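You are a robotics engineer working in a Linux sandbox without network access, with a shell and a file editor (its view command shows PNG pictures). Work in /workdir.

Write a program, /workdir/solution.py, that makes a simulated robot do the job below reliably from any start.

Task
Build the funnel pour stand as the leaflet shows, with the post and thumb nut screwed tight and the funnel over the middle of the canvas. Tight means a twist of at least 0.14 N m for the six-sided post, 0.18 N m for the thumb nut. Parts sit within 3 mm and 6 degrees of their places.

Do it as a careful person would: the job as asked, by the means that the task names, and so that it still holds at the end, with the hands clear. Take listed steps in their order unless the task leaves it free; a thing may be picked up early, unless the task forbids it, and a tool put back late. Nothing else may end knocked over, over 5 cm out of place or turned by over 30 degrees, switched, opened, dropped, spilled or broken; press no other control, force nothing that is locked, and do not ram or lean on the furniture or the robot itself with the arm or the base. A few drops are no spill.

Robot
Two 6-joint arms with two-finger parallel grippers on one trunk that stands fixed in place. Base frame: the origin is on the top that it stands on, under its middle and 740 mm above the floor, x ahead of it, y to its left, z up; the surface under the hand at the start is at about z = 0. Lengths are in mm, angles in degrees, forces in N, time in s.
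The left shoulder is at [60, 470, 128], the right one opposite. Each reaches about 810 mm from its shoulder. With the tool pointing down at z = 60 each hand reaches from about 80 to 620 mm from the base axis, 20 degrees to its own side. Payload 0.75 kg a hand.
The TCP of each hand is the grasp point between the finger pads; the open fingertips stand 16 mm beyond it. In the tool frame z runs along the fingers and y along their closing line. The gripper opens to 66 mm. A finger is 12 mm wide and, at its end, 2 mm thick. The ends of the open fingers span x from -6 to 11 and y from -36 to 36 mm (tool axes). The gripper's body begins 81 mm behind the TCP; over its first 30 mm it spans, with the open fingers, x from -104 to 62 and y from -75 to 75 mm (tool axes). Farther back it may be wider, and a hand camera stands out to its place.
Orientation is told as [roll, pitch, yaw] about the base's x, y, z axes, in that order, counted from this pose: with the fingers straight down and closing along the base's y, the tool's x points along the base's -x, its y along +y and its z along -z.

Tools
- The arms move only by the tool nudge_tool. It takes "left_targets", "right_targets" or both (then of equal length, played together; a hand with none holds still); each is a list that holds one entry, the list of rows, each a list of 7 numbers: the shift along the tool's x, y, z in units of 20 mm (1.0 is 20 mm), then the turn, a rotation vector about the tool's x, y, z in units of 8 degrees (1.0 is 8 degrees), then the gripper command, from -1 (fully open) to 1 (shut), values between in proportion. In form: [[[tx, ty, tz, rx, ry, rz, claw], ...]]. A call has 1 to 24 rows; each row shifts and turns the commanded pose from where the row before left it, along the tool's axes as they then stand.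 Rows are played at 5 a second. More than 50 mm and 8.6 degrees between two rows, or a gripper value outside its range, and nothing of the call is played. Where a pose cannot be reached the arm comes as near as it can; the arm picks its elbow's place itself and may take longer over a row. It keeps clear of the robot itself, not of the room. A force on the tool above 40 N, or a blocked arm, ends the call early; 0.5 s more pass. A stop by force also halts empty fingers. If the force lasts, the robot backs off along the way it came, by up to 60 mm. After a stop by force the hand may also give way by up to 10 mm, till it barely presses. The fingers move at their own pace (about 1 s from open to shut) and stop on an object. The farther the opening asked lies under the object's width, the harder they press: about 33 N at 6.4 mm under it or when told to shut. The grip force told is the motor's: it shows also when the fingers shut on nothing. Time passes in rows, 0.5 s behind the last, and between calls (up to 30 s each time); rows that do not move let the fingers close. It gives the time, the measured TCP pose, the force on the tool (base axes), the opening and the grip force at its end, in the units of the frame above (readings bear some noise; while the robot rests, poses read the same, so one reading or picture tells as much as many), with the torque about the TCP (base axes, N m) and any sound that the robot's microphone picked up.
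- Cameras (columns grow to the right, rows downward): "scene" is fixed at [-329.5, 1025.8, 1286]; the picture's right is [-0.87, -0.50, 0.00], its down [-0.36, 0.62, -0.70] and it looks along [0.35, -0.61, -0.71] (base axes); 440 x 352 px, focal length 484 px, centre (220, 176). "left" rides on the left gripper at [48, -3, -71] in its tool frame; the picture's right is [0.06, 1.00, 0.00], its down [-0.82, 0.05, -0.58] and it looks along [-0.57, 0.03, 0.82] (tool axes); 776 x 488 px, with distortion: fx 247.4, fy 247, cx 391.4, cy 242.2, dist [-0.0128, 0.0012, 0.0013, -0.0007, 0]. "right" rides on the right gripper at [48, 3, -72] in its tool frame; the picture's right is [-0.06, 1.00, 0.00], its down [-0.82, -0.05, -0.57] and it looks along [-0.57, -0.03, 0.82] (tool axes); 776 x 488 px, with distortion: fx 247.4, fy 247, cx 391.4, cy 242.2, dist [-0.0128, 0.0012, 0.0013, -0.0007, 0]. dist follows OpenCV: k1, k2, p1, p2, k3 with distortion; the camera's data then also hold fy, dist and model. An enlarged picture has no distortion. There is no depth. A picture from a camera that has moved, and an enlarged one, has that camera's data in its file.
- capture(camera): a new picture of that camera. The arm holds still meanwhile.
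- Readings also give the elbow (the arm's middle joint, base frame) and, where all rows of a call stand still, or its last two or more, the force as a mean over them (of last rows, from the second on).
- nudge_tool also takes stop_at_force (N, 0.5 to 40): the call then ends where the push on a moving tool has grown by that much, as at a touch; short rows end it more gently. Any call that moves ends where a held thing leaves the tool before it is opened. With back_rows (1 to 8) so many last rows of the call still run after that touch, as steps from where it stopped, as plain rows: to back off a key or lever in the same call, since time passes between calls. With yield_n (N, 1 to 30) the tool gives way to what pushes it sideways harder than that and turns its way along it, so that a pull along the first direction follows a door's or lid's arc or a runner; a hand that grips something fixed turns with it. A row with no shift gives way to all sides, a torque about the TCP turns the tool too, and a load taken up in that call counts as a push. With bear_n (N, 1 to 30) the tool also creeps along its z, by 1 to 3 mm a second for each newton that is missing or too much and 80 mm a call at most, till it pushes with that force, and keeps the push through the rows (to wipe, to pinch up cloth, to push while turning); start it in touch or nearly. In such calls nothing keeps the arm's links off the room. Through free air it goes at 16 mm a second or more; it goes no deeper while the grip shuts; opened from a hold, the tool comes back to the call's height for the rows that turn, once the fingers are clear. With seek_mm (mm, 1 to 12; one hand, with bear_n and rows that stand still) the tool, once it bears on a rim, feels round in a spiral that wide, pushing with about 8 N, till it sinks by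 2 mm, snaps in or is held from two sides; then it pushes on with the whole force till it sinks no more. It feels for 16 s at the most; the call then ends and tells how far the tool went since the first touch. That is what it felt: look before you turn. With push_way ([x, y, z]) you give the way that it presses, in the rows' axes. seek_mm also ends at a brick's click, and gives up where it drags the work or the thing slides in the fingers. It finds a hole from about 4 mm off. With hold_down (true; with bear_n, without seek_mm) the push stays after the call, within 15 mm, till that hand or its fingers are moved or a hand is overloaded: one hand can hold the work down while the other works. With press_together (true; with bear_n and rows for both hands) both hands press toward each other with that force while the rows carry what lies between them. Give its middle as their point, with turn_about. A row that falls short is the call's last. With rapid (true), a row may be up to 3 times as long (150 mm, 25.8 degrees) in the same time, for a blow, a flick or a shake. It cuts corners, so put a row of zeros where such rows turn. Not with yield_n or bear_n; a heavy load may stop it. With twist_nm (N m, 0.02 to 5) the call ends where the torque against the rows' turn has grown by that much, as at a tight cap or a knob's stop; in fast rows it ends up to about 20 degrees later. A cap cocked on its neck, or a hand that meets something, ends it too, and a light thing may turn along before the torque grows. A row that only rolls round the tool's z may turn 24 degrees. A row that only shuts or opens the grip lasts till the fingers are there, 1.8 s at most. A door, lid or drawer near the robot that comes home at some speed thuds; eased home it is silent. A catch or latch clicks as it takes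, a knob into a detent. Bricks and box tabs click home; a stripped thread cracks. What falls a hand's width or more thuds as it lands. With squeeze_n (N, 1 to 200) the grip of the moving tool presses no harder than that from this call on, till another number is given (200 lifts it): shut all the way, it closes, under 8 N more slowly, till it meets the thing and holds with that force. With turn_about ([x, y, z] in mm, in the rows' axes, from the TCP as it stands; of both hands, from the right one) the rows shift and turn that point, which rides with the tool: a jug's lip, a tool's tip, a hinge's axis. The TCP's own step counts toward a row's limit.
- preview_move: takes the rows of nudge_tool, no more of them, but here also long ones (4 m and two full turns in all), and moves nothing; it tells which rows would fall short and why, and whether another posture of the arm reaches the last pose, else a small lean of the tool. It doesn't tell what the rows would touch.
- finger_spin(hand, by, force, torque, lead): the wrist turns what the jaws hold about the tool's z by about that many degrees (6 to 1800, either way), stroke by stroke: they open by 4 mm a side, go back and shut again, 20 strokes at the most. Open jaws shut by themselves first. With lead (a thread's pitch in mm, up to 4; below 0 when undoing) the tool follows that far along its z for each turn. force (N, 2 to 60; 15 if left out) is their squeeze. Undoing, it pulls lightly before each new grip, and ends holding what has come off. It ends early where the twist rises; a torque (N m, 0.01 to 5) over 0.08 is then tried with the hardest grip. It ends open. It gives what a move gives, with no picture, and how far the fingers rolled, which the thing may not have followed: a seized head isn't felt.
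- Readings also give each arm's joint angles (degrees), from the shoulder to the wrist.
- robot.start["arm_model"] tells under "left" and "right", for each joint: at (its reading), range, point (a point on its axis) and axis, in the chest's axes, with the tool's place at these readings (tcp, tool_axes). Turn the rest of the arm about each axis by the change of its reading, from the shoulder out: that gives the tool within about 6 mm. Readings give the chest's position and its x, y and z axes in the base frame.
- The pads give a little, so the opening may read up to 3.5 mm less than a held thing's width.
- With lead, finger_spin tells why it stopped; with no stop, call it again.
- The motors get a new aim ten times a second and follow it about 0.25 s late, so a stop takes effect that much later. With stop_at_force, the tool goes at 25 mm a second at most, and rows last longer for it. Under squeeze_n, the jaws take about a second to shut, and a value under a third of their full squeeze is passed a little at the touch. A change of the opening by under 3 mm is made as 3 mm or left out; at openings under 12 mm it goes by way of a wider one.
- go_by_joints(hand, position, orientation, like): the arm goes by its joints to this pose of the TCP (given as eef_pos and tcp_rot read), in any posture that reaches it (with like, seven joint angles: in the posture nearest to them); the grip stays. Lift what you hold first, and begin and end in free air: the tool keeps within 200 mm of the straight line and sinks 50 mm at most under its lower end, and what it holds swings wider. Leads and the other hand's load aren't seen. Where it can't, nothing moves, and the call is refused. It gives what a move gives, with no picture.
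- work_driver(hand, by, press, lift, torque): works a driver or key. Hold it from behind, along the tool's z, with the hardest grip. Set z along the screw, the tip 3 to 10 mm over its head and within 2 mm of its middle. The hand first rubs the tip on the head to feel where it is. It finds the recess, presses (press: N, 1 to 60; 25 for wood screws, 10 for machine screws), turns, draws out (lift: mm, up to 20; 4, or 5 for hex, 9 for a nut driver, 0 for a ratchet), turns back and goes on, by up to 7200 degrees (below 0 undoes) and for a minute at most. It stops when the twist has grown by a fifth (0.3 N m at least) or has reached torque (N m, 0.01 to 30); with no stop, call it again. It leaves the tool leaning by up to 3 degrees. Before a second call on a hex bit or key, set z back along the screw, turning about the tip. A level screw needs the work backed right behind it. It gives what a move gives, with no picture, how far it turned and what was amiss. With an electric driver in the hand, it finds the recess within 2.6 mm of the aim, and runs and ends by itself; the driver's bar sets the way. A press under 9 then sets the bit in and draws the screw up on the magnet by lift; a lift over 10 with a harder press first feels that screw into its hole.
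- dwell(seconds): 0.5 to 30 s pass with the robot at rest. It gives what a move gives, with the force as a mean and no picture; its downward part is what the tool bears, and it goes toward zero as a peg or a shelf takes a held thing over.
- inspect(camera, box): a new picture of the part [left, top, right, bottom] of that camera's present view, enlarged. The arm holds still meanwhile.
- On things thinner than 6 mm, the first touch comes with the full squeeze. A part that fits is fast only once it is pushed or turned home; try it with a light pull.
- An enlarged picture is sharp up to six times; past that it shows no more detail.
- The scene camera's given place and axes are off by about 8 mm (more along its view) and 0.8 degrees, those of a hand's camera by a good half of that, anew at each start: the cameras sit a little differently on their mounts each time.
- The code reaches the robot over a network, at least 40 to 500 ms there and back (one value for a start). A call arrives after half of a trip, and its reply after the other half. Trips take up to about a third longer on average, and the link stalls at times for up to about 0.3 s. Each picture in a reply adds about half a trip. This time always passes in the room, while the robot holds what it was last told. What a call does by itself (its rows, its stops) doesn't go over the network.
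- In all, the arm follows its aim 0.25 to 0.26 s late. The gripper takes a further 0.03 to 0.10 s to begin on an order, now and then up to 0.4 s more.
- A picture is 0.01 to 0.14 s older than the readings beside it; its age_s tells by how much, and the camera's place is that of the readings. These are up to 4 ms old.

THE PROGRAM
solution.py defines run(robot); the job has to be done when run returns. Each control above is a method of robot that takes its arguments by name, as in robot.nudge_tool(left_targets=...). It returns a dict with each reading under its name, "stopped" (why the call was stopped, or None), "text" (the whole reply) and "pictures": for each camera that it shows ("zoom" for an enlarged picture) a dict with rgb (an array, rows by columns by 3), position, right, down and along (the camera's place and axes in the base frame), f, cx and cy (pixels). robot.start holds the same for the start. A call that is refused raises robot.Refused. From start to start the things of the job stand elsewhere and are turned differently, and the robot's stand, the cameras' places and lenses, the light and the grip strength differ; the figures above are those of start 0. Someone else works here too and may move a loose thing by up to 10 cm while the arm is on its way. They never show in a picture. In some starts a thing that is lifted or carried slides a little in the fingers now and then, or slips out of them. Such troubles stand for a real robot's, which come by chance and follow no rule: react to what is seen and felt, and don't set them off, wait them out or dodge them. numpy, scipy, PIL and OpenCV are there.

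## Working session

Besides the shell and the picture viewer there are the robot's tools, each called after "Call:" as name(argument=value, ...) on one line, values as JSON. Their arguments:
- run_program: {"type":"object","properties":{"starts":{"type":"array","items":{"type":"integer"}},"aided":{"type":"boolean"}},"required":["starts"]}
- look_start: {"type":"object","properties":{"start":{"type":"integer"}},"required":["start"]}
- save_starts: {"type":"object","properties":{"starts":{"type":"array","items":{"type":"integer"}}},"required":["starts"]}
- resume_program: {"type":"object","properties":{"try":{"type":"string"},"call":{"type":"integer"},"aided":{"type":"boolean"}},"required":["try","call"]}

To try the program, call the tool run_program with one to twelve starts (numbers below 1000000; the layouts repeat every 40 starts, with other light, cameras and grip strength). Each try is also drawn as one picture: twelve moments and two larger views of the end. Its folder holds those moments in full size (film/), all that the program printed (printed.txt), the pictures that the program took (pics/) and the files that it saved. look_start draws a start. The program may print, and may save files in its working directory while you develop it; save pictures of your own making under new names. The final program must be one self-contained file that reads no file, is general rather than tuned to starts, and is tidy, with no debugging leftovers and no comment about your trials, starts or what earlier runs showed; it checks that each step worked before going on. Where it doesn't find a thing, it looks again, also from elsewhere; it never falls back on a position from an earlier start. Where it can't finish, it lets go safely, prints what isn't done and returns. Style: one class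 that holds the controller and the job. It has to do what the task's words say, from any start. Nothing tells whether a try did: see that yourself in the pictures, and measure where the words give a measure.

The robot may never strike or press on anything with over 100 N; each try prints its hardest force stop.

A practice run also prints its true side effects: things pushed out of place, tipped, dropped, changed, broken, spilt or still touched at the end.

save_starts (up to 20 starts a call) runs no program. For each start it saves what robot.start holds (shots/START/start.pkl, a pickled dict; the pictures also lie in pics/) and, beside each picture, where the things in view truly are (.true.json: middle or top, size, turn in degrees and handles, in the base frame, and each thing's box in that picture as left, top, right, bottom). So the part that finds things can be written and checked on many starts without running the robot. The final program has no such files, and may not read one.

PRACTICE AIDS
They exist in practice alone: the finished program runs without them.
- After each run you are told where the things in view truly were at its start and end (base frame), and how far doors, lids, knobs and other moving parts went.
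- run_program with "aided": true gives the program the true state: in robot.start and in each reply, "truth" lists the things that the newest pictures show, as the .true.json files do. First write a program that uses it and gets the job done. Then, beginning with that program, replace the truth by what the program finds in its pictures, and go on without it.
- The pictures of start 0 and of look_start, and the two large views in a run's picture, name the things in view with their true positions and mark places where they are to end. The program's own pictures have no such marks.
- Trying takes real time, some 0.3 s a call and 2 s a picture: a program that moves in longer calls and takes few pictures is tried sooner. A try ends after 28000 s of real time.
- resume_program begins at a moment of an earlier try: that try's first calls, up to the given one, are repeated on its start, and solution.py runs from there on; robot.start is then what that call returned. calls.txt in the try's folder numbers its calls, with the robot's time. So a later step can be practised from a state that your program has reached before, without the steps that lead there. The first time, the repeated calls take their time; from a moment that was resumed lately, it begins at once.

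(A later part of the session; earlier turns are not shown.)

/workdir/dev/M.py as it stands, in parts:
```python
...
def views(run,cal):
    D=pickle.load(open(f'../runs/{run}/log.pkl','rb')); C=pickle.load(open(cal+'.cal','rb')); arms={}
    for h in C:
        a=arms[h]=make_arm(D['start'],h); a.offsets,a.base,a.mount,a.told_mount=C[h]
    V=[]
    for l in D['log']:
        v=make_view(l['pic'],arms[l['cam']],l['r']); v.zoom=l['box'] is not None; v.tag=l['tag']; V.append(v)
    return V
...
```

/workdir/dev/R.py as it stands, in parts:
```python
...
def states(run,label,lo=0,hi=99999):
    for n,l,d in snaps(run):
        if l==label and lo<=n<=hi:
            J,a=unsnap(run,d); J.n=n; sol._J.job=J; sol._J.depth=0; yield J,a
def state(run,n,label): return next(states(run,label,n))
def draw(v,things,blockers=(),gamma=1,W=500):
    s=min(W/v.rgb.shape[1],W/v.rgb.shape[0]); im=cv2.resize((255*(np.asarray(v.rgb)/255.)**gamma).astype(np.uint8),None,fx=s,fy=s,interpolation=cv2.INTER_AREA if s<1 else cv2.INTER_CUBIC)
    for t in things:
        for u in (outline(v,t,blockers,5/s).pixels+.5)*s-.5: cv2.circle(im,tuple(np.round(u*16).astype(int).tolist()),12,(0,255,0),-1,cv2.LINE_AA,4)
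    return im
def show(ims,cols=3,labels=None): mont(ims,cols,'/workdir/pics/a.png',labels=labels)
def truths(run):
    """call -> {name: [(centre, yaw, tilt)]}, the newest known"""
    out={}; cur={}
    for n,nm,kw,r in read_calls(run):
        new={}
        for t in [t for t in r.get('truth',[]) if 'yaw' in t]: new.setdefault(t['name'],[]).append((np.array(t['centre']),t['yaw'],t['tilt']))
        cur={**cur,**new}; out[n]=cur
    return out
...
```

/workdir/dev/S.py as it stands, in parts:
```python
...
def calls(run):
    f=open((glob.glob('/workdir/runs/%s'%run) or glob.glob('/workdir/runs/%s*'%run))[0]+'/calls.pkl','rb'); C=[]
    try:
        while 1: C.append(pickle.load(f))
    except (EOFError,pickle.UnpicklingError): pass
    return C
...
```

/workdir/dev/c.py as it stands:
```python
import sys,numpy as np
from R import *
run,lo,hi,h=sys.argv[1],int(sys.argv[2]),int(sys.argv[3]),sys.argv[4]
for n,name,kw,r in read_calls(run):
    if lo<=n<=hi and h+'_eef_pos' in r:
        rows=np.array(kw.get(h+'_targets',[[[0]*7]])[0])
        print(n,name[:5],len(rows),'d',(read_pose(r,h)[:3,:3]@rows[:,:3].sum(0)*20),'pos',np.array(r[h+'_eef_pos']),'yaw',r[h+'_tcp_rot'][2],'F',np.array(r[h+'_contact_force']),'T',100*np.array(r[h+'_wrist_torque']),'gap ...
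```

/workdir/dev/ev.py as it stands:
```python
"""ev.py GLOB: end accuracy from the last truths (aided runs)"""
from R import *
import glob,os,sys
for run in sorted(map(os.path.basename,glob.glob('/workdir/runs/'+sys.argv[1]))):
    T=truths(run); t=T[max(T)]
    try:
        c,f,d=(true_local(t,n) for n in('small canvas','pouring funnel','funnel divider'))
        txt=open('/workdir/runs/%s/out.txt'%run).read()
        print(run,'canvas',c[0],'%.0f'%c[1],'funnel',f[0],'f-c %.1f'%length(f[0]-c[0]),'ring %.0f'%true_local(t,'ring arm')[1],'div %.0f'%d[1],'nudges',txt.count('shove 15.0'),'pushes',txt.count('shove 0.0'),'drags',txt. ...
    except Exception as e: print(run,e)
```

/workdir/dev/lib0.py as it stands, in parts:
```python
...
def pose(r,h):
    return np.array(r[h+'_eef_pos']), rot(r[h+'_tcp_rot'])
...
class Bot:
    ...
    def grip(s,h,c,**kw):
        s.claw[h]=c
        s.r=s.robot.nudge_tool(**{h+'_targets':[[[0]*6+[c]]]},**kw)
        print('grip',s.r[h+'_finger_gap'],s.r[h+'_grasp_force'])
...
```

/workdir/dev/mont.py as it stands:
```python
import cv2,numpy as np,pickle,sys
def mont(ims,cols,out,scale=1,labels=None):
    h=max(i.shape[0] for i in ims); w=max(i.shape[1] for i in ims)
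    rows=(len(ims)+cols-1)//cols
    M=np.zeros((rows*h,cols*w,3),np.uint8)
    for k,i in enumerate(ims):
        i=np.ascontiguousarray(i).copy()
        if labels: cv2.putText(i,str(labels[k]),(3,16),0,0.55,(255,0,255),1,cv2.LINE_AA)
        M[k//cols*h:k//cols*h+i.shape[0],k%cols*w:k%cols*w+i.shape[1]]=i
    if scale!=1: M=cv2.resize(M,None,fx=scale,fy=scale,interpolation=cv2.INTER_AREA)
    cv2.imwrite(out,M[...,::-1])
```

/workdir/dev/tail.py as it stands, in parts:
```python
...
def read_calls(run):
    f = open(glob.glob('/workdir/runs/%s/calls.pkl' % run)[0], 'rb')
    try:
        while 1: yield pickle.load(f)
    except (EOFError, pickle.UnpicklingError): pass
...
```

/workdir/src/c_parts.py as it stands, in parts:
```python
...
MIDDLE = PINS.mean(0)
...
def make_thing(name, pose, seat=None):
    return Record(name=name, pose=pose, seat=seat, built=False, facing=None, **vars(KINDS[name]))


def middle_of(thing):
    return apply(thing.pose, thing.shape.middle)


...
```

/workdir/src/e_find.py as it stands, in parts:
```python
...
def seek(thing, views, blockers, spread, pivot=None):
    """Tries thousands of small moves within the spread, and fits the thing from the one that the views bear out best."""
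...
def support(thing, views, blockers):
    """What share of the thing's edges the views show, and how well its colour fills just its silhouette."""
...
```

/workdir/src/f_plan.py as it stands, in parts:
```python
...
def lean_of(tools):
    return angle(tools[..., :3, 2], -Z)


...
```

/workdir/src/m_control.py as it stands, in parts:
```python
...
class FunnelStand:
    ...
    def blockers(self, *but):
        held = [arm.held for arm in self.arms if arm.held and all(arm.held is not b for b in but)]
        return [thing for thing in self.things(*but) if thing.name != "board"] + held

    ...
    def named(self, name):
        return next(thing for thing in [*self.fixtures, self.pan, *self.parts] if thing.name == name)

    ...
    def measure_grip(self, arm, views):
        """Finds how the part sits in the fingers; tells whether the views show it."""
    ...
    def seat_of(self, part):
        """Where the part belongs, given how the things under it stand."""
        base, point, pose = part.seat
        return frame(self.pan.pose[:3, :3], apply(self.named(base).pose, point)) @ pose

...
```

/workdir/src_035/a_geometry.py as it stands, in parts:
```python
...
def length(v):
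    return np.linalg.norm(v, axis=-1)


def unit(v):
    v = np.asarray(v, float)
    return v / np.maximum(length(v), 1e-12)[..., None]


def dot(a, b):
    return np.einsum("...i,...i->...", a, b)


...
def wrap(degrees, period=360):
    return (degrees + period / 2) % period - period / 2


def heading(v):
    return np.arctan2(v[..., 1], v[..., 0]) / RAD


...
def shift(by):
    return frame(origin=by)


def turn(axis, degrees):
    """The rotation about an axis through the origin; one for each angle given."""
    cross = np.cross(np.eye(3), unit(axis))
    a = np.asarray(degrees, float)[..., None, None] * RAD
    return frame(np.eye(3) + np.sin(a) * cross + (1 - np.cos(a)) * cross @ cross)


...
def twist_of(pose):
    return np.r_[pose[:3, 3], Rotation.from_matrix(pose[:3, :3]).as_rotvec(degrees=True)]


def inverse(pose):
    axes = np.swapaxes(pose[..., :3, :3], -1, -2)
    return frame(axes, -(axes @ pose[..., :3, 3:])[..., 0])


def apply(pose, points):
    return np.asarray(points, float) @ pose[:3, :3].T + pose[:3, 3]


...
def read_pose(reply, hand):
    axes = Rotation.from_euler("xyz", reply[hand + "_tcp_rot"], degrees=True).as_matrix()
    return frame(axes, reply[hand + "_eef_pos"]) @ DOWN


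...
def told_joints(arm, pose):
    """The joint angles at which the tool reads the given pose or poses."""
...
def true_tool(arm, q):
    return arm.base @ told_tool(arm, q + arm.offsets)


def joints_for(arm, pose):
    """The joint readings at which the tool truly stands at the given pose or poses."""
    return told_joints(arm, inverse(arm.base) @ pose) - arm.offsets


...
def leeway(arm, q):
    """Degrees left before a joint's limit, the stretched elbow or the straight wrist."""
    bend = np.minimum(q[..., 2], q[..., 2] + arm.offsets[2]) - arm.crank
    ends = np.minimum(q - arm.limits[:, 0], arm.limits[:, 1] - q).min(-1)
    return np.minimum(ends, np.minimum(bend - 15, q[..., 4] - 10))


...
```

```bash
cd /workdir/dev; python3 ev.py '039*'; grep -n -E "STEP|SETBACK" ../runs/039_start72/out.txt; ./lg 039_start72 250 480; grep -c . ../runs/039*/out.txt; grep SETBACK ../runs/039*/out.txt
```

```text
039_start68 canvas [0.5 0.8] -1 funnel [ 0.4 -0.2] f-c 1.0 ring 1 div 0 nudges 5 pushes 4 drags 2 snug ['0.39', '0.30', '0.29', '0.32', '0.31', '0.32', '0.30']
039_start69 canvas [-0.2 -0.1] 0 funnel [0.9 0.8] f-c 1.4 ring 0 div -1 nudges 1 pushes 5 drags 2 snug ['0.36', '0.32', '0.30']
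039_start70 canvas [-0.7  1. ] 0 funnel [-0.7  1. ] f-c 0.0 ring 1 div 0 nudges 1 pushes 2 drags 3 snug ['0.30', '0.38', '0.29']
039_start71 canvas [-1.2  1.7] 0 funnel [-0.1  0.8] f-c 1.4 ring 0 div 0 nudges 1 pushes 3 drags 3 snug ['0.41', '0.30', '0.30']
039_start72 canvas [-34.4 -27.5] 1 funnel [-144.9  248.4] f-c 297.3 ring 4 div 34 nudges 0 pushes 1 drags 2 snug []
039_start73 canvas [ 1.5 -1.2] 0 funnel [0.8 0.7] f-c 2.0 ring 0 div 0 nudges 2 pushes 5 drags 2 snug ['0.36', '0.32', '0.30', '0.31']
1:#0    STEP 1
14:#57   STEP 2
28:#108  STEP 3
43:#154  STEP 4
58:#207  STEP 5
73:#252  STEP 6
88:#296  STEP 7
123:#503      SETBACK the canvas isn't to be found
128:#509  STEP 7
146:#610      SETBACK the canvas isn't to be found
151:#616  STEP 7
166:#709      SETBACK the canvas isn't to be found
171:#716  STEP 7
186:#809      SETBACK the canvas isn't to be found
191:#816  STEP 7
206:#909      SETBACK the canvas isn't to be found
#252    on_seat True [-0.3  0.1 -0. ] 
#252  STEP 6
#252  install riser
#260    plan_move left 0.0 pick [208.9 137.9  30.6] lean 0>43 place [207.6  52.2  32.4] lean 0>48  
#270    insert left riser
#274      measure_grip in tool [ 0.3  0.  24.8] axis [ -4.3   0.1 -99.9] h89 0.69 
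#284      feel_down True foot [0.3 0.6 7.5] 
#285      lower True miss [ 0.2 -0.  -0.3] F[ 1.5 -2.2  4.8] gap 22.8 
#296    on_seat True [ 0.  -0.8  1.1] 
#296  STEP 7
#296  install_canvas
#304    find canvas [277.6 224.2  41.5] t0 h90 0.81/0.75 
#304    move_canvas canvas
#304      plan_canvas 9.6 pick [281.6 160.5  49.5] lean 90>70 tilt 35 place [201.8  12.7  45.3] lean 90>-24 tilt 30 (5s)
#317      measure_grip in tool [-23.2   9.3  63.5] axis [  -1.8 -100.     0.8] h178 0.60 
#329    gauge canvas [-25.8  -7.9   0.4   0.6] 0.76 
#329    shove 0.0
#341    = left from [378.8   4.1  60.1] lean 0>165 by [-32.1   2.3   0. ] got [-32.8   2.7  -0. ] 
#356    find canvas [310.5   0.4  56.9] t1 h-4 0.35/0.08 
#356    find canvas [259.4  12.7  37. ] t2 h86 0.27/0.25 
#356    search canvas
#365      find canvas [298.7  43.   37. ] t10 h170 0.25/0.12 
#374      find canvas [296.5  49.   43.9] t3 h-5 0.27/0.23 
#385      find canvas [235.2 -43.2  42.9] t2 h172 0.18/0.05 
#395      find canvas [324.6  22.   36.1] t0 h85 0.42/0.36 
#405      find canvas [326.5  10.9  28.6] t11 h87 0.46/0.37 
#414    find canvas [326.9  10.6  28.6] t12 h87 0.39/0.37 
#414    find canvas [250.9  40.1  28.4] t7 h174 0.36/0.23 
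#414    search canvas
#423      find canvas [484.4  13.4  41.8] t8 h80 0.32/0.39 
#432      find canvas [301.5  29.2  40.2] t6 h3 0.41/0.54 
#442      find canvas [351.2   3.1  40.2] t5 h109 0.20/0.14 
#452      find canvas [300.9  36.2  31.6] t6 h177 0.35/0.33 
#463      find canvas [267.4  11.   34.9] t3 h16 0.28/0.16 
#474      find canvas [632.2 585.4  40.7] t14 h51 0.16/0.10 
../runs/039_start68/out.txt:308
../runs/039_start69/out.txt:274
../runs/039_start70/out.txt:243
../runs/039_start71/out.txt:261
../runs/039_start72/out.txt:212
../runs/039_start73/out.txt:260
../runs/039_start71/out.txt:#648    SETBACK the nut has moved
../runs/039_start72/out.txt:#503      SETBACK the canvas isn't to be found
../runs/039_start72/out.txt:#610      SETBACK the canvas isn't to be found
../runs/039_start72/out.txt:#709      SETBACK the canvas isn't to be found
../runs/039_start72/out.txt:#809      SETBACK the canvas isn't to be found
../runs/039_start72/out.txt:#909      SETBACK the canvas isn't to be found
```

View /workdir/runs/039_start72/film.png

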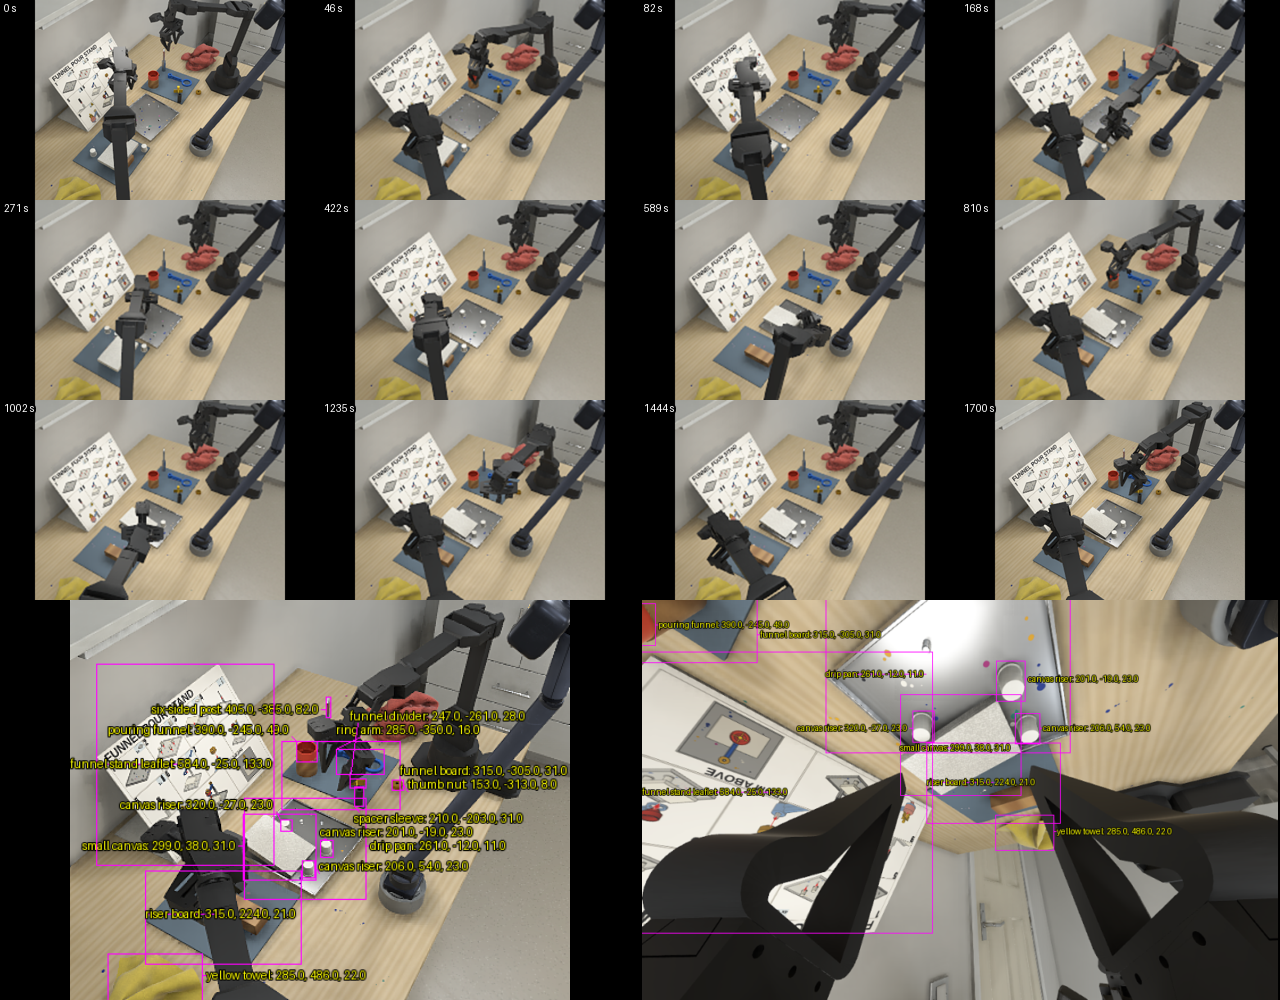

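```bash
cd /workdir/dev; cat tr.py | head -20; python3 tr.py 039_start72 "small canvas" 304 350; python3 c.py 039_start72 308 341 left; cat > t1.py <<'E'
from R import *
run='039_start72'
ims=[];labs=[]
J,(a,k)=state(run,317,'measure_grip'); arm,views=a; print('grip before',arm.grip[:3,3],arm.held.pose[:3,3]); p=arm.held
ims.append(draw(views[0],[p],W=776)); J.measure_grip(*a); ims.append(draw(views[0],[p],W=776)); print(p.pose[:3,3], J.seat_of(p)[:3,3])
J,(a,k)=state(run,329,'track_pan'); 
ims.append(draw(a[0][0],[J.named('canvas')],W=776))
J,(a,k)=state(run,345,'track_pan'); 
ims.append(draw(a[0][0],[J.named('canvas')],W=776))
show(ims,2)
E
python3 t1.py
```

```text
"""tr.py RUN name lo hi: the true pose of a thing whenever it changes"""
import sys
from R import *
run,name,lo,hi=sys.argv[1],sys.argv[2],int(sys.argv[3]),int(sys.argv[4]); last=None
for n,nm,kw,r in read_calls(run):
    if lo<=n<=hi:
        t=[(t['centre'],t['yaw'],t['tilt']) for t in r.get('truth',[]) if name in t['name']]
        if t and t!=last: print(n,*t); last=t
304 ([275.0, 225.0, 49.0], -90.0, 0)
311 ([275.0, 228.0, 53.0], -90.0, 11)
312 ([278.0, 243.0, 60.0], -88.0, 26)
313 ([272.0, 236.0, 85.0], -86.0, 34)
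314 ([308.0, 79.0, 161.0], -159.0, 33)
315 ([272.0, 15.0, 106.0], 179.0, 30)
317 ([272.0, 15.0, 105.0], 179.0, 30)
318 ([269.0, 17.0, 98.0], 179.0, 29)
319 ([269.0, 18.0, 98.0], 179.0, 28)
320 ([269.0, 18.0, 88.0], 179.0, 29)
321 ([289.0, 19.0, 46.0], 177.0, 0)
339 ([288.0, 20.0, 47.0], 179.0, 1)
340 ([299.0, 37.0, 40.0], 175.0, 13)
341 ([298.0, 39.0, 34.0], 171.0, 0)
342 ([298.0, 39.0, 34.0], 171.0, 1)
343 ([298.0, 38.0, 34.0], 176.0, 0)
344 ([299.0, 38.0, 31.0], 177.0, 12)
309 nudge 3 d [4.4 9.8 3.2] pos [278.1 151.6  78.4] yaw 158.9 F [  4.7 -17.6  -3.5] T [27.  9. 20.] gap 66.0 
310 nudge 7 d [  9.5  27.7 -20. ] pos [287.7 179.1  58.6] yaw 159.0 F [  4.9 -14.8  -5. ] T [29. 10. 22.] gap 66.0 
311 nudge 7 d [ 1.   0.8 25.7] pos [288.1 181.9  81.4] yaw 158.4 F [ 0.   0.3 -7.1] T [-35.   8.  -9.] gap 66.0 
312 nudge 2 d [0. 0. 0.] pos [291.1 184.3  88.4] yaw 158.9 F [ 0.5 -2.9 -0.3] T [ 18. -11.   5.] gap 16.6 
313 nudge 9 d [-2.5 -1.9 38.2] pos [286.3 181.3 118.7] yaw 158.0 F [ 1.2  0.  -7. ] T [-38.  -3. -18.] gap 14.9 
314 nudge 24 d [-97.6 -94.7  68.7] pos [260.6  50.4 194. ] yaw 89.0 F [  0.6 -14.6  -1.2] T [13.  4. 32.] gap 14.9 
315 nudge 12 d [-54.6 -31.4 -75.4] pos [215.9   7.7 134.2] yaw 65.2 F [ 0.1 -1.2  3.7] T [13. -5. 36.] gap 14.9 
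316 dwell 1 d [0. 0. 0.] pos [215.9   7.9 133.9] yaw 65.1 F [-1.6 -1.4  3.8] T [14. -4. 36.] gap 14.9 
318 nudge 2 d [-2.8  2.8 -8.9] pos [213.3   9.2 125.4] yaw 65.5 F [ 0.7 -2.   3.1] T [ -9.  32. -18.] gap 14.9 
319 nudge 2 d [-0.5  1.  -0.6] pos [212.6  10.2 124.1] yaw 65.3 F [ 0.7 -2.3  3.2] T [ -3.  33. -18.] gap 14.9 
320 nudge 5 d [ 0.9 -0.3 -9.8] pos [212.6  10.1 115. ] yaw 65.2 F [-1.5  0.1  3.7] T [  3. -17.  31.] gap 14.9 
321 nudge 2 d [0. 0. 0.] pos [212.6  10.3 113.3] yaw 65.2 F [0.6 3.5 2.5] T [ 2. -1. -9.] gap 65.5 
322 nudge 20 d [ -8.9   2.7 -54.3] pos [206.4  13.6  60.8] yaw 65.3 F [-0.7 -1.5  4.6] T [  8. -20.  34.] gap 65.5 
323 nudge 4 d [-1.  -0.1 -6.7] pos [205.7  13.4  54.3] yaw 65.3 F [-0.1 -1.6  3.1] T [  1. -12.  30.] gap 65.5 
324 nudge 7 d [-35.6  15.2  31.3] pos [169.2  28.8  74.3] yaw 65.2 F [ -0.1 -10.8  -6.6] T [ -3.  18. -32.] gap 65.5 
325 nudge 24 d [ 55.5 133.6  56.4] pos [228.7  21.5 219.6] yaw 148.8 F [-3.2 14.9 -5.2] T [-25.  -8. -17.] gap 65.5 
326 nudge 9 d [13.5 -3.6 15.2] pos [241.   10.4 226.8] yaw 178.0 F [  6.4 -22.    9.1] T [32. 21.  7.] gap 65.5 
327 dwell 1 d [0. 0. 0.] pos [241.   10.5 226.9] yaw 178.0 F [  6.4 -20.6   6.7] T [30. 18.  3.] gap 65.5 
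330 nudge 8 d [ 121.2   -9.8 -149.5] pos [379.3   7.7 100.6] yaw 174.0 F [-13.4  21.   -3.9] T [11. -6.  4.] gap 65.5 
331 nudge 2 d [0. 0. 0.] pos [379.8   6.9 100.3] yaw 173.8 F [ 4.3 -5.9  3.2] T [33. 11.  7.] gap 55.4 
332 nudge 3 d [ -2.7  -0.6 -10. ] pos [377.6   5.8  78.2] yaw 173.8 F [ 16.9 -24.7   1.5] T [31. 12.  0.] gap 55.4 
333 nudge 2 d [ 0.8  1.4 -1.3] pos [377.6   6.6  74.6] yaw 173.8 F [ 18.5 -24.6   0.6] T [24. 27. -2.] gap 55.4 
334 nudge 2 d [ 0.7 -0.2  5. ] pos [377.1   8.   76.5] yaw 173.8 F [ 0.9 -1.6 -7. ] T [-35. -16.  -1.] gap 55.4 
335 nudge 2 d [  0.7  -0.7 -15.8] pos [378.4   6.1  78.4] yaw 173.8 F [-2.2  3.4  1.4] T [35. 13. -4.] gap 55.4 
336 nudge 5 d [ -1.7   2.6 -24.4] pos [376.8   6.3  58. ] yaw 173.8 F [-0.4  1.5  3.9] T [39. 10.  0.] gap 55.4 
337 nudge 5 d [-16.1 -10.7  34. ] pos [362.7  -2.   74.2] yaw 174.0 F [ 15.4 -23.3   1. ] T [34. 11. -3.] gap 55.4 
338 nudge 5 d [-8.8  0.4 -1.9] pos [353.8  -2.2  72.1] yaw 174.0 F [ 14.2 -22.7   0.3] T [35. 18.  0.] gap 55.4 
339 nudge 5 d [ -5.3  10.  -12.3] pos [348.9   5.3  67.7] yaw 173.6 F [ 10.8 -17.3   2.3] T [5. 5. 4.] gap 55.4 
340 nudge 5 d [ -3.7   7.3 -24.6] pos [348.9  11.9  53.3] yaw 174.0 F [0.8 0.2 3.8] T [-20. -26.  -4.] gap 55.4 
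341 nudge 5 d [-2.2 -5.5 18.9] pos [344.2   9.2  55.3] yaw 173.4 F [ 11.3 -16.1  -0.8] T [12.  9. -2.] gap 55.7 
grip before [-25.7   8.   58.5] [268.1  11.9  98.7]
   measure_grip in tool [-23.2   9.3  63.5] axis [  -1.8 -100.     0.8] h178 0.60 
[270.4   8.1  95.1] [265.6  12.2  37.2]
```

View /workdir/pics/a.png

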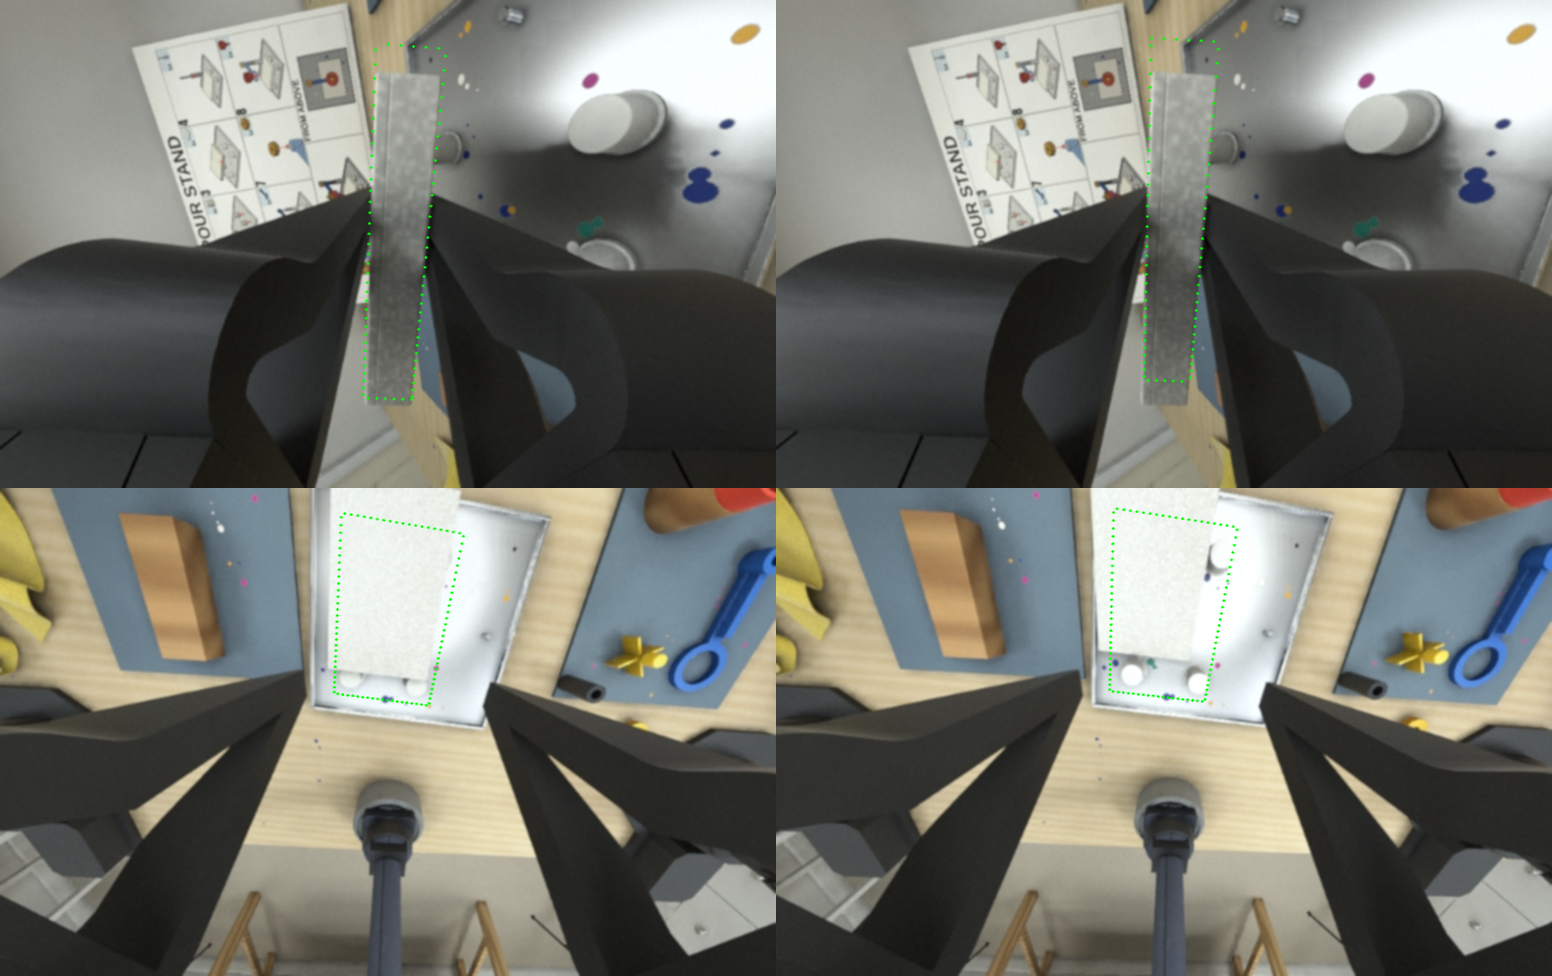

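```bash
cd /workdir/dev; cat > t3.py <<'E'
from R import *
import glob,os,re
sol.log=lambda *a:None
for run in sorted(map(os.path.basename,glob.glob('/workdir/runs/03[3589]_*'))):
    L=open('/workdir/runs/%s/out.txt'%run).read().splitlines()
    i=[k for k,l in enumerate(L) if 'move_canvas' in l][0]
    pl=[l for l in L[i:] if 'plan_canvas' in l and 'NONE' not in l][0]; mg=[l for l in L[i:] if 'measure_grip' in l][0]; n=int(mg[1:5])
    T=truths(run); calls={c[0]:c for c in read_calls(run) if n-8<=c[0]<=n+14}
    J,(a,k)=state(run,n,'measure_grip'); arm=a[0]; c=arm.held; before=c.pose.copy(); J.measure_grip(*a)
    seat=J.seat_of(c); way=unit((c.pose[:3,:3]@(inverse(arm.grip))[:3,2])*[1,1,0])
    ax=seat[:3,:3].T@way; kk=abs(ax[:2]).argmax(); way=seat[:3,kk]*np.sign(ax[kk]); side=np.cross(Z,way); B=np.array([way,side,Z])
    op=[m for m in calls if m>n and calls[m][3].get('left_finger_gap',0)>60][0]
    tr=lambda m:T[m]['small canvas'][0]
    pc,py,_=T[n]['drip pan'][0]; tseat=pc*[1,1,0]+apply(turn(Z,py),MIDDLE*[1,1,0])+46*Z
    off=tseat-apply(seat,8*Z)
    print(run[4:],'ax',kk,re.findall(r'tilt (\d+)',pl),'model err before',B@(middle_of(Record(pose=before,shape=c.shape))+off-tr(n)[0]),'after',B@(middle_of(c)+off-tr(n)[0]),mg[-5:],'| at release',B@(tr(op-1)[0]-tseat),tr(op-1)[2],'opened',B@(tr(op)[0]-tseat),'end',(B@(tr(op+4)[0]-tseat))[:2],'%.0f'%wrap(tr(op+4)[1]-py,90))
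E
python3 t3.py
```

```text
start44 ax 0 ['25', '25'] model err before [ 2.4 -1.1 -1.5] after [ 1.1  1.2 -0.5] 0.70  | at release [ 2.3 -1.1 34. ] 25 opened [-3.5  0.5 19. ] end [-4.5 -0.4] 0
start45 ax 0 ['30', '25'] model err before [ 1.4 -3.6 -0.8] after [ 0.1 -1.2 -1.2] 0.69  | at release [ 1.6  3.  37. ] 24 opened [-3.3  6.2 20. ] end [-4.4  6.3] -1
start46 ax 0 ['35', '25'] model err before [-3.1 -5.2 -0.3] after [ 0.2 -1.3 -0.6] 0.79  | at release [ 3.5 -0.7 34. ] 24 opened [ 0.   1.7 18. ] end [-0.1  2.6] -2
start47 ax 0 ['35', '25'] model err before [-1.1 -7.8 -2.2] after [ 0.4 -1.4 -0.8] 0.82  | at release [ 2.6 -2.9 36. ] 24 opened [-0.6 -0.1 18. ] end [-0.8  1.9] -1
start48 ax 0 ['30', '30'] model err before [-1.5 -2.5  1.8] after [ 2. -2.  1.] 0.71  | at release [ 5.4 -4.  43. ] 30 opened [ 0.4 -2.  25. ] end [ 7.4 -1. ] -2
start49 ax 0 ['30', '25'] model err before [ 0.2 -2.5 -1. ] after [ 1.4 -1.  -1.8] 0.72  | at release [ 2.4  0.1 36. ] 24 opened [-2.7  3.9 21. ] end [-4.6  2.9] 0
start50 ax 0 ['25', '25'] model err before [ 5.  -2.5 -1.1] after [1.6 0.7 1.4] 0.59  | at release [ 3.3 -1.3 34. ] 25 opened [-2.7  0.2 19. ] end [-1.7  0.1] 0
start51 ax 0 ['25', '20'] model err before [-1.2  0.1 -1.5] after [-1.9 -4.8 -0.8] 0.73  | at release [ 0.9  4.  26. ] 19 opened [-4.   3.4 12. ] end [-3.8  3.4] 0
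start54 ax 0 ['30', '25'] model err before [ 1.4 -0.9 -0.6] after [0.2 0.6 0.3] 0.73  | at release [ 2.3 -1.9 34. ] 25 opened [-2.9 -0.6 20. ] end [-2.9 -0.6] 0
start55 ax 0 ['30', '25'] model err before [-0.5 -1.6 -1.6] after [-1.3 -0.4 -0.6] 0.80  | at release [ 5.1  2.3 34. ] 25 opened [-1.6  3.2 19. ] end [-1.6  3.2] 0
start56 ax 0 ['30', '25'] model err before [-0.   1.1  0.7] after [-0.4  0.9  0.8] 0.83  | at release [ 3.5 -2.3 33. ] 25 opened [-3.4 -1.2 19. ] end [-3.2 -0.2] -1
start57 ax 0 ['35', '25'] model err before [ 1.1 -5.5 -0.8] after [ 0.5 -0.2  0.8] 0.67  | at release [ 4.3 -1.7 35. ] 25 opened [ 0.9  0.9 18. ] end [1.8 2. ] 1
start59 ax 0 ['35', '25'] model err before [ 0.9 -0.2 -0.5] after [ 0.3 -1.4  1.3] 0.74  | at release [ 3.6  1.7 34. ] 25 opened [-2.3  1.1 19. ] end [-3.3  0.2] 0
start60 ax 0 ['25', '25'] model err before [-0.9  1.1  0.6] after [ 1.  -1.7 -0.6] 0.78  | at release [ 1.2  1.  36. ] 25 opened [-5.   2.5 20. ] end [-5.1  3.5] 2
start61 ax 0 ['30', '25'] model err before [ 0.2 -2.8 -1.1] after [-1.  -3.2 -2.2] 0.70  | at release [ 4.1  3.3 35. ] 23 opened [ 1.6  4.9 18. ] end [-1.8  6.4] 1
start62 ax 0 ['25', '20'] model err before [ 2.7 -0.1 -2.2] after [-1.  -0.1 -1.6] 0.67  | at release [ 1.9  1.9 29. ] 19 opened [-1.8  0.1 13. ] end [-1.1  1.3] 0
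start63 ax 0 ['20', '25'] model err before [ 2.1  0.3 -1.2] after [ 1.7  0.6 -0.5] 0.71  | at release [ 1.3 -1.3 33. ] 25 opened [-4.7 -0.7 18. ] end [-4.7 -0.7] -1
start65 ax 0 ['25', '25'] model err before [ 0.6 -0.9  1.5] after [ 0.2 -0.4  0.4] 0.73  | at release [ 1.8  0.  33. ] 25 opened [-4.1 -0.1 18. ] end [-3.2  0.9] -1
start66 ax 0 ['25', '20'] model err before [ 1.3  1.5 -1.3] after [-0.9  0.2  0.2] 0.69  | at release [-0.1  1.2 30. ] 20 opened [-3.7 -0.7 13. ] end [-4.9 -1.4] 0
start67 ax 0 ['30', '25'] model err before [ 1.5 -3.9 -1.6] after [ 1.4 -0.4  0. ] 0.78  | at release [ 2.8 -0.5 36. ] 25 opened [-3.5  2.4 19. ] end [-4.4  2.1] -1
start68 ax 0 ['20', '20'] model err before [ 1.7  1.8 -1.4] after [12.8  2.8 -5.3] 0.72  | at release [-13.   -1.6  33. ] 20 opened [-19.2  -3.1  17. ] end [-20.2  -3. ] 0
start69 ax 0 ['35', '30'] model err before [-1.2  2.2  1. ] after [-0.5  0.8  1.9] 0.69  | at release [ 7.3  2.5 42. ] 30 opened [21.3  1.5 17. ] end [26.4  1.1] 0
start70 ax 0 ['25', '25'] model err before [ 1.2 -0.4 -0.5] after [-0.1  0.6  0.7] 0.75  | at release [ 3.1 -2.1 34. ] 25 opened [-2.9 -0.9 19. ] end [-3.9 -0.8] 0
start71 ax 0 ['30', '25'] model err before [-0.9 -3.2 -1.5] after [-2.5 -1.1 -1. ] 0.79  | at release [ 6.   1.5 36. ] 25 opened [-0.1  2.9 21. ] end [0.9 3. ] 0
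start72 ax 0 ['35', '30'] model err before [-2.8 -4.2  1.4] after [-0.1 -7.7 -2.3] 0.60  | at release [ 5.8  5.5 42. ] 29 opened [25.8  7.9  0. ] end [25.8  7.9] 1
start73 ax 0 ['25', '25'] model err before [ 2.2  2.2 -1.5] after [-0.1  3.9  0.1] 0.69  | at release [ 4.  -2.1 37. ] 25 opened [ 0.6 -4.4 20. ] end [ 0.6 -4.4] -5
```

```bash
cd /workdir/dev; cat > t4.py <<'E'
from R import *
import glob,os,re
sol.log=lambda *a:None
rows=[]
for run in sorted(map(os.path.basename,glob.glob('/workdir/runs/03[3589]_*'))):
    L=open('/workdir/runs/%s/out.txt'%run).read().splitlines()
    ends={int(l[1:5]):int(L[[j for j in range(k,len(L)) if '= left from' in L[j] or '= right from' in L[j] or 'SETBACK' in L[j]][0]][1:5]) for k,l in enumerate(L) if 'shove 0.0' in l}
    calls={c[0]:c for c in read_calls(run)}
    for J,(a,k) in states(run,'shove'):
        if a[1]!=0 or not a[0]: continue
        plan=a[0]; arm=plan.arm; zs=[]
        for m in range(J.n+1,ends[J.n]+1):
            r=calls[m][3]
            if arm.hand+'_eef_pos' in r:
                t=true_tool(arm,told_joints(arm,read_pose(r,arm.hand))); zs.append((t-plan.tool)[:3,3])
        zs=np.array(zs); first=[i for i,z in enumerate(zs) if z[2]<5][0]; zs=zs[first:]
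        way=(plan.move@plan.tool-plan.tool)[:3,3]; rad=unit((plan.tool[:3,3]-arm.shoulder)*[1,1,0])
        rows.append((leeway(arm,joints_for(arm,plan.tool)),dot(way,rad),length(way),zs[:,2].min(),zs[:,2].max(),len(zs),run[4:],J.n,lean_of(plan.tool)))
for r in sorted(rows):
    if r[0]<30 or r[4]>5 or r[3]<-4: print('lee %.0f radial %.0f of %.0f z %.1f..%.1f n%d %s %d lean %.0f'%r)
print(len(rows))
E
python3 t4.py
```

```text
lee 18 radial -20 of 32 z -3.5..17.6 n6 start72 329 lean 0
lee 25 radial -6 of 13 z -0.9..2.9 n5 start45 336 lean 0
lee 26 radial -8 of 15 z -2.2..2.3 n4 start48 326 lean 0
lee 26 radial -7 of 8 z -1.1..0.1 n4 start55 368 lean 0
lee 26 radial -4 of 9 z -0.5..2.0 n4 start45 368 lean 0
lee 27 radial -5 of 8 z -1.3..3.4 n5 start73 357 lean 0
lee 27 radial -5 of 8 z -2.0..2.7 n6 start73 398 lean 0
lee 27 radial -6 of 9 z -1.8..1.7 n4 start73 421 lean 0
lee 28 radial 2 of 8 z -0.8..1.4 n4 start68 364 lean 0
lee 29 radial -4 of 8 z -1.4..0.9 n5 start62 345 lean 0
lee 29 radial -6 of 10 z -3.7..1.2 n3 start67 418 lean 0
lee 29 radial -5 of 8 z -1.8..1.6 n4 start67 398 lean 0
lee 29 radial -7 of 13 z -1.1..0.4 n3 start61 358 lean 0
lee 30 radial -5 of 9 z -1.1..1.8 n4 start46 344 lean 0
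lee 43 radial 7 of 14 z -5.0..1.3 n4 start73 339 lean 0
lee 45 radial 24 of 26 z -7.5..1.4 n5 start68 330 lean 0
lee 51 radial 8 of 11 z -5.7..2.0 n4 start67 381 lean 0
75
```

```bash
cd /workdir/dev; cat > t5.py <<'E'
from R import *
import glob,os,re,pickle
sol.log=lambda *a:None
ims=[];labs=[]
for run in ('039_start68','039_start72','033_start51','039_start73','035_start61','033_start50'):
    L=open('/workdir/runs/%s/out.txt'%run).read().splitlines()
    i=[k for k,l in enumerate(L) if 'move_canvas' in l][0]; n=int([l for l in L[i:] if 'measure_grip' in l][0][1:5])
    T=truths(run)
    J,(a,k)=state(run,n,'measure_grip'); arm,views=a; c=arm.held; seat=J.seat_of(c); b=J.blockers(c)
    pc,py,_=T[n]['drip pan'][0]; tseat=pc*[1,1,0]+apply(turn(Z,py),MIDDLE*[1,1,0])+46*Z; off=tseat-apply(seat,8*Z)
    tc,ty,tt=T[n]['small canvas'][0]
    p=turn(Z,wrap(ty-heading(c.pose[:3,0])-(py-heading(J.pan.pose[:3,0])),180))@c.pose; p=shift(tc-off-apply(p,8*Z))@p
    t=make_thing('canvas',p); s0=support(t,views,b)[0]; seek(t,views,b,(1,1,1,1,1,1)); 
    print(run,'true %.2f'%s0,'refined %.2f'%support(t,views,b)[0],twist_of(inverse(p)@t.pose),'prior vs true (tool axes)',twist_of(inverse(arm.tool@shift(9*Z))@t.pose@inverse(c.pose)@arm.tool@shift(9*Z)))
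    im=draw(views[0],[t],W=1552)[:,500:1050]; ims.append(im); labs.append(run)
show(ims,6,labs)
E
python3 t5.py
```

```text
039_start68 true 0.32 refined 0.70 [ 0.4 -0.9 -0.1 -0.9  0.4 -0. ] prior vs true (tool axes) [-1.   0.  -2.7 -0.6  0.4  0.7]
039_start72 true 0.41 refined 0.65 [ 0.7 -0.7  1.  -0.8 -0.6 -0.7] prior vs true (tool axes) [-5.2  0.1  2.2  0.8  0.6 -0.5]
033_start51 true 0.56 refined 0.76 [ 0.8 -0.7 -0.2 -0.1  0.2  0.5] prior vs true (tool axes) [ 0.5  1.5 -0.1 -0.2  0.   0.2]
039_start73 true 0.20 refined 0.65 [ 1.3 -0.1 -0.8  0.1 -0.   0.3] prior vs true (tool axes) [-0.7 -0.5 -4.3  0.1 -0.1  0.1]
035_start61 true 0.33 refined 0.76 [-0.4 -1.3 -0.4  0.1  0.6 -0.9] prior vs true (tool axes) [ 3.   0.4 -2.3  0.6 -2.1  0.5]
033_start50 true 0.23 refined 0.60 [ 1.   0.5  1.8  0.7 -0.3 -0.3] prior vs true (tool axes) [ 1.5  0.3 -4.3 -0.1  0.7  0.3]
```

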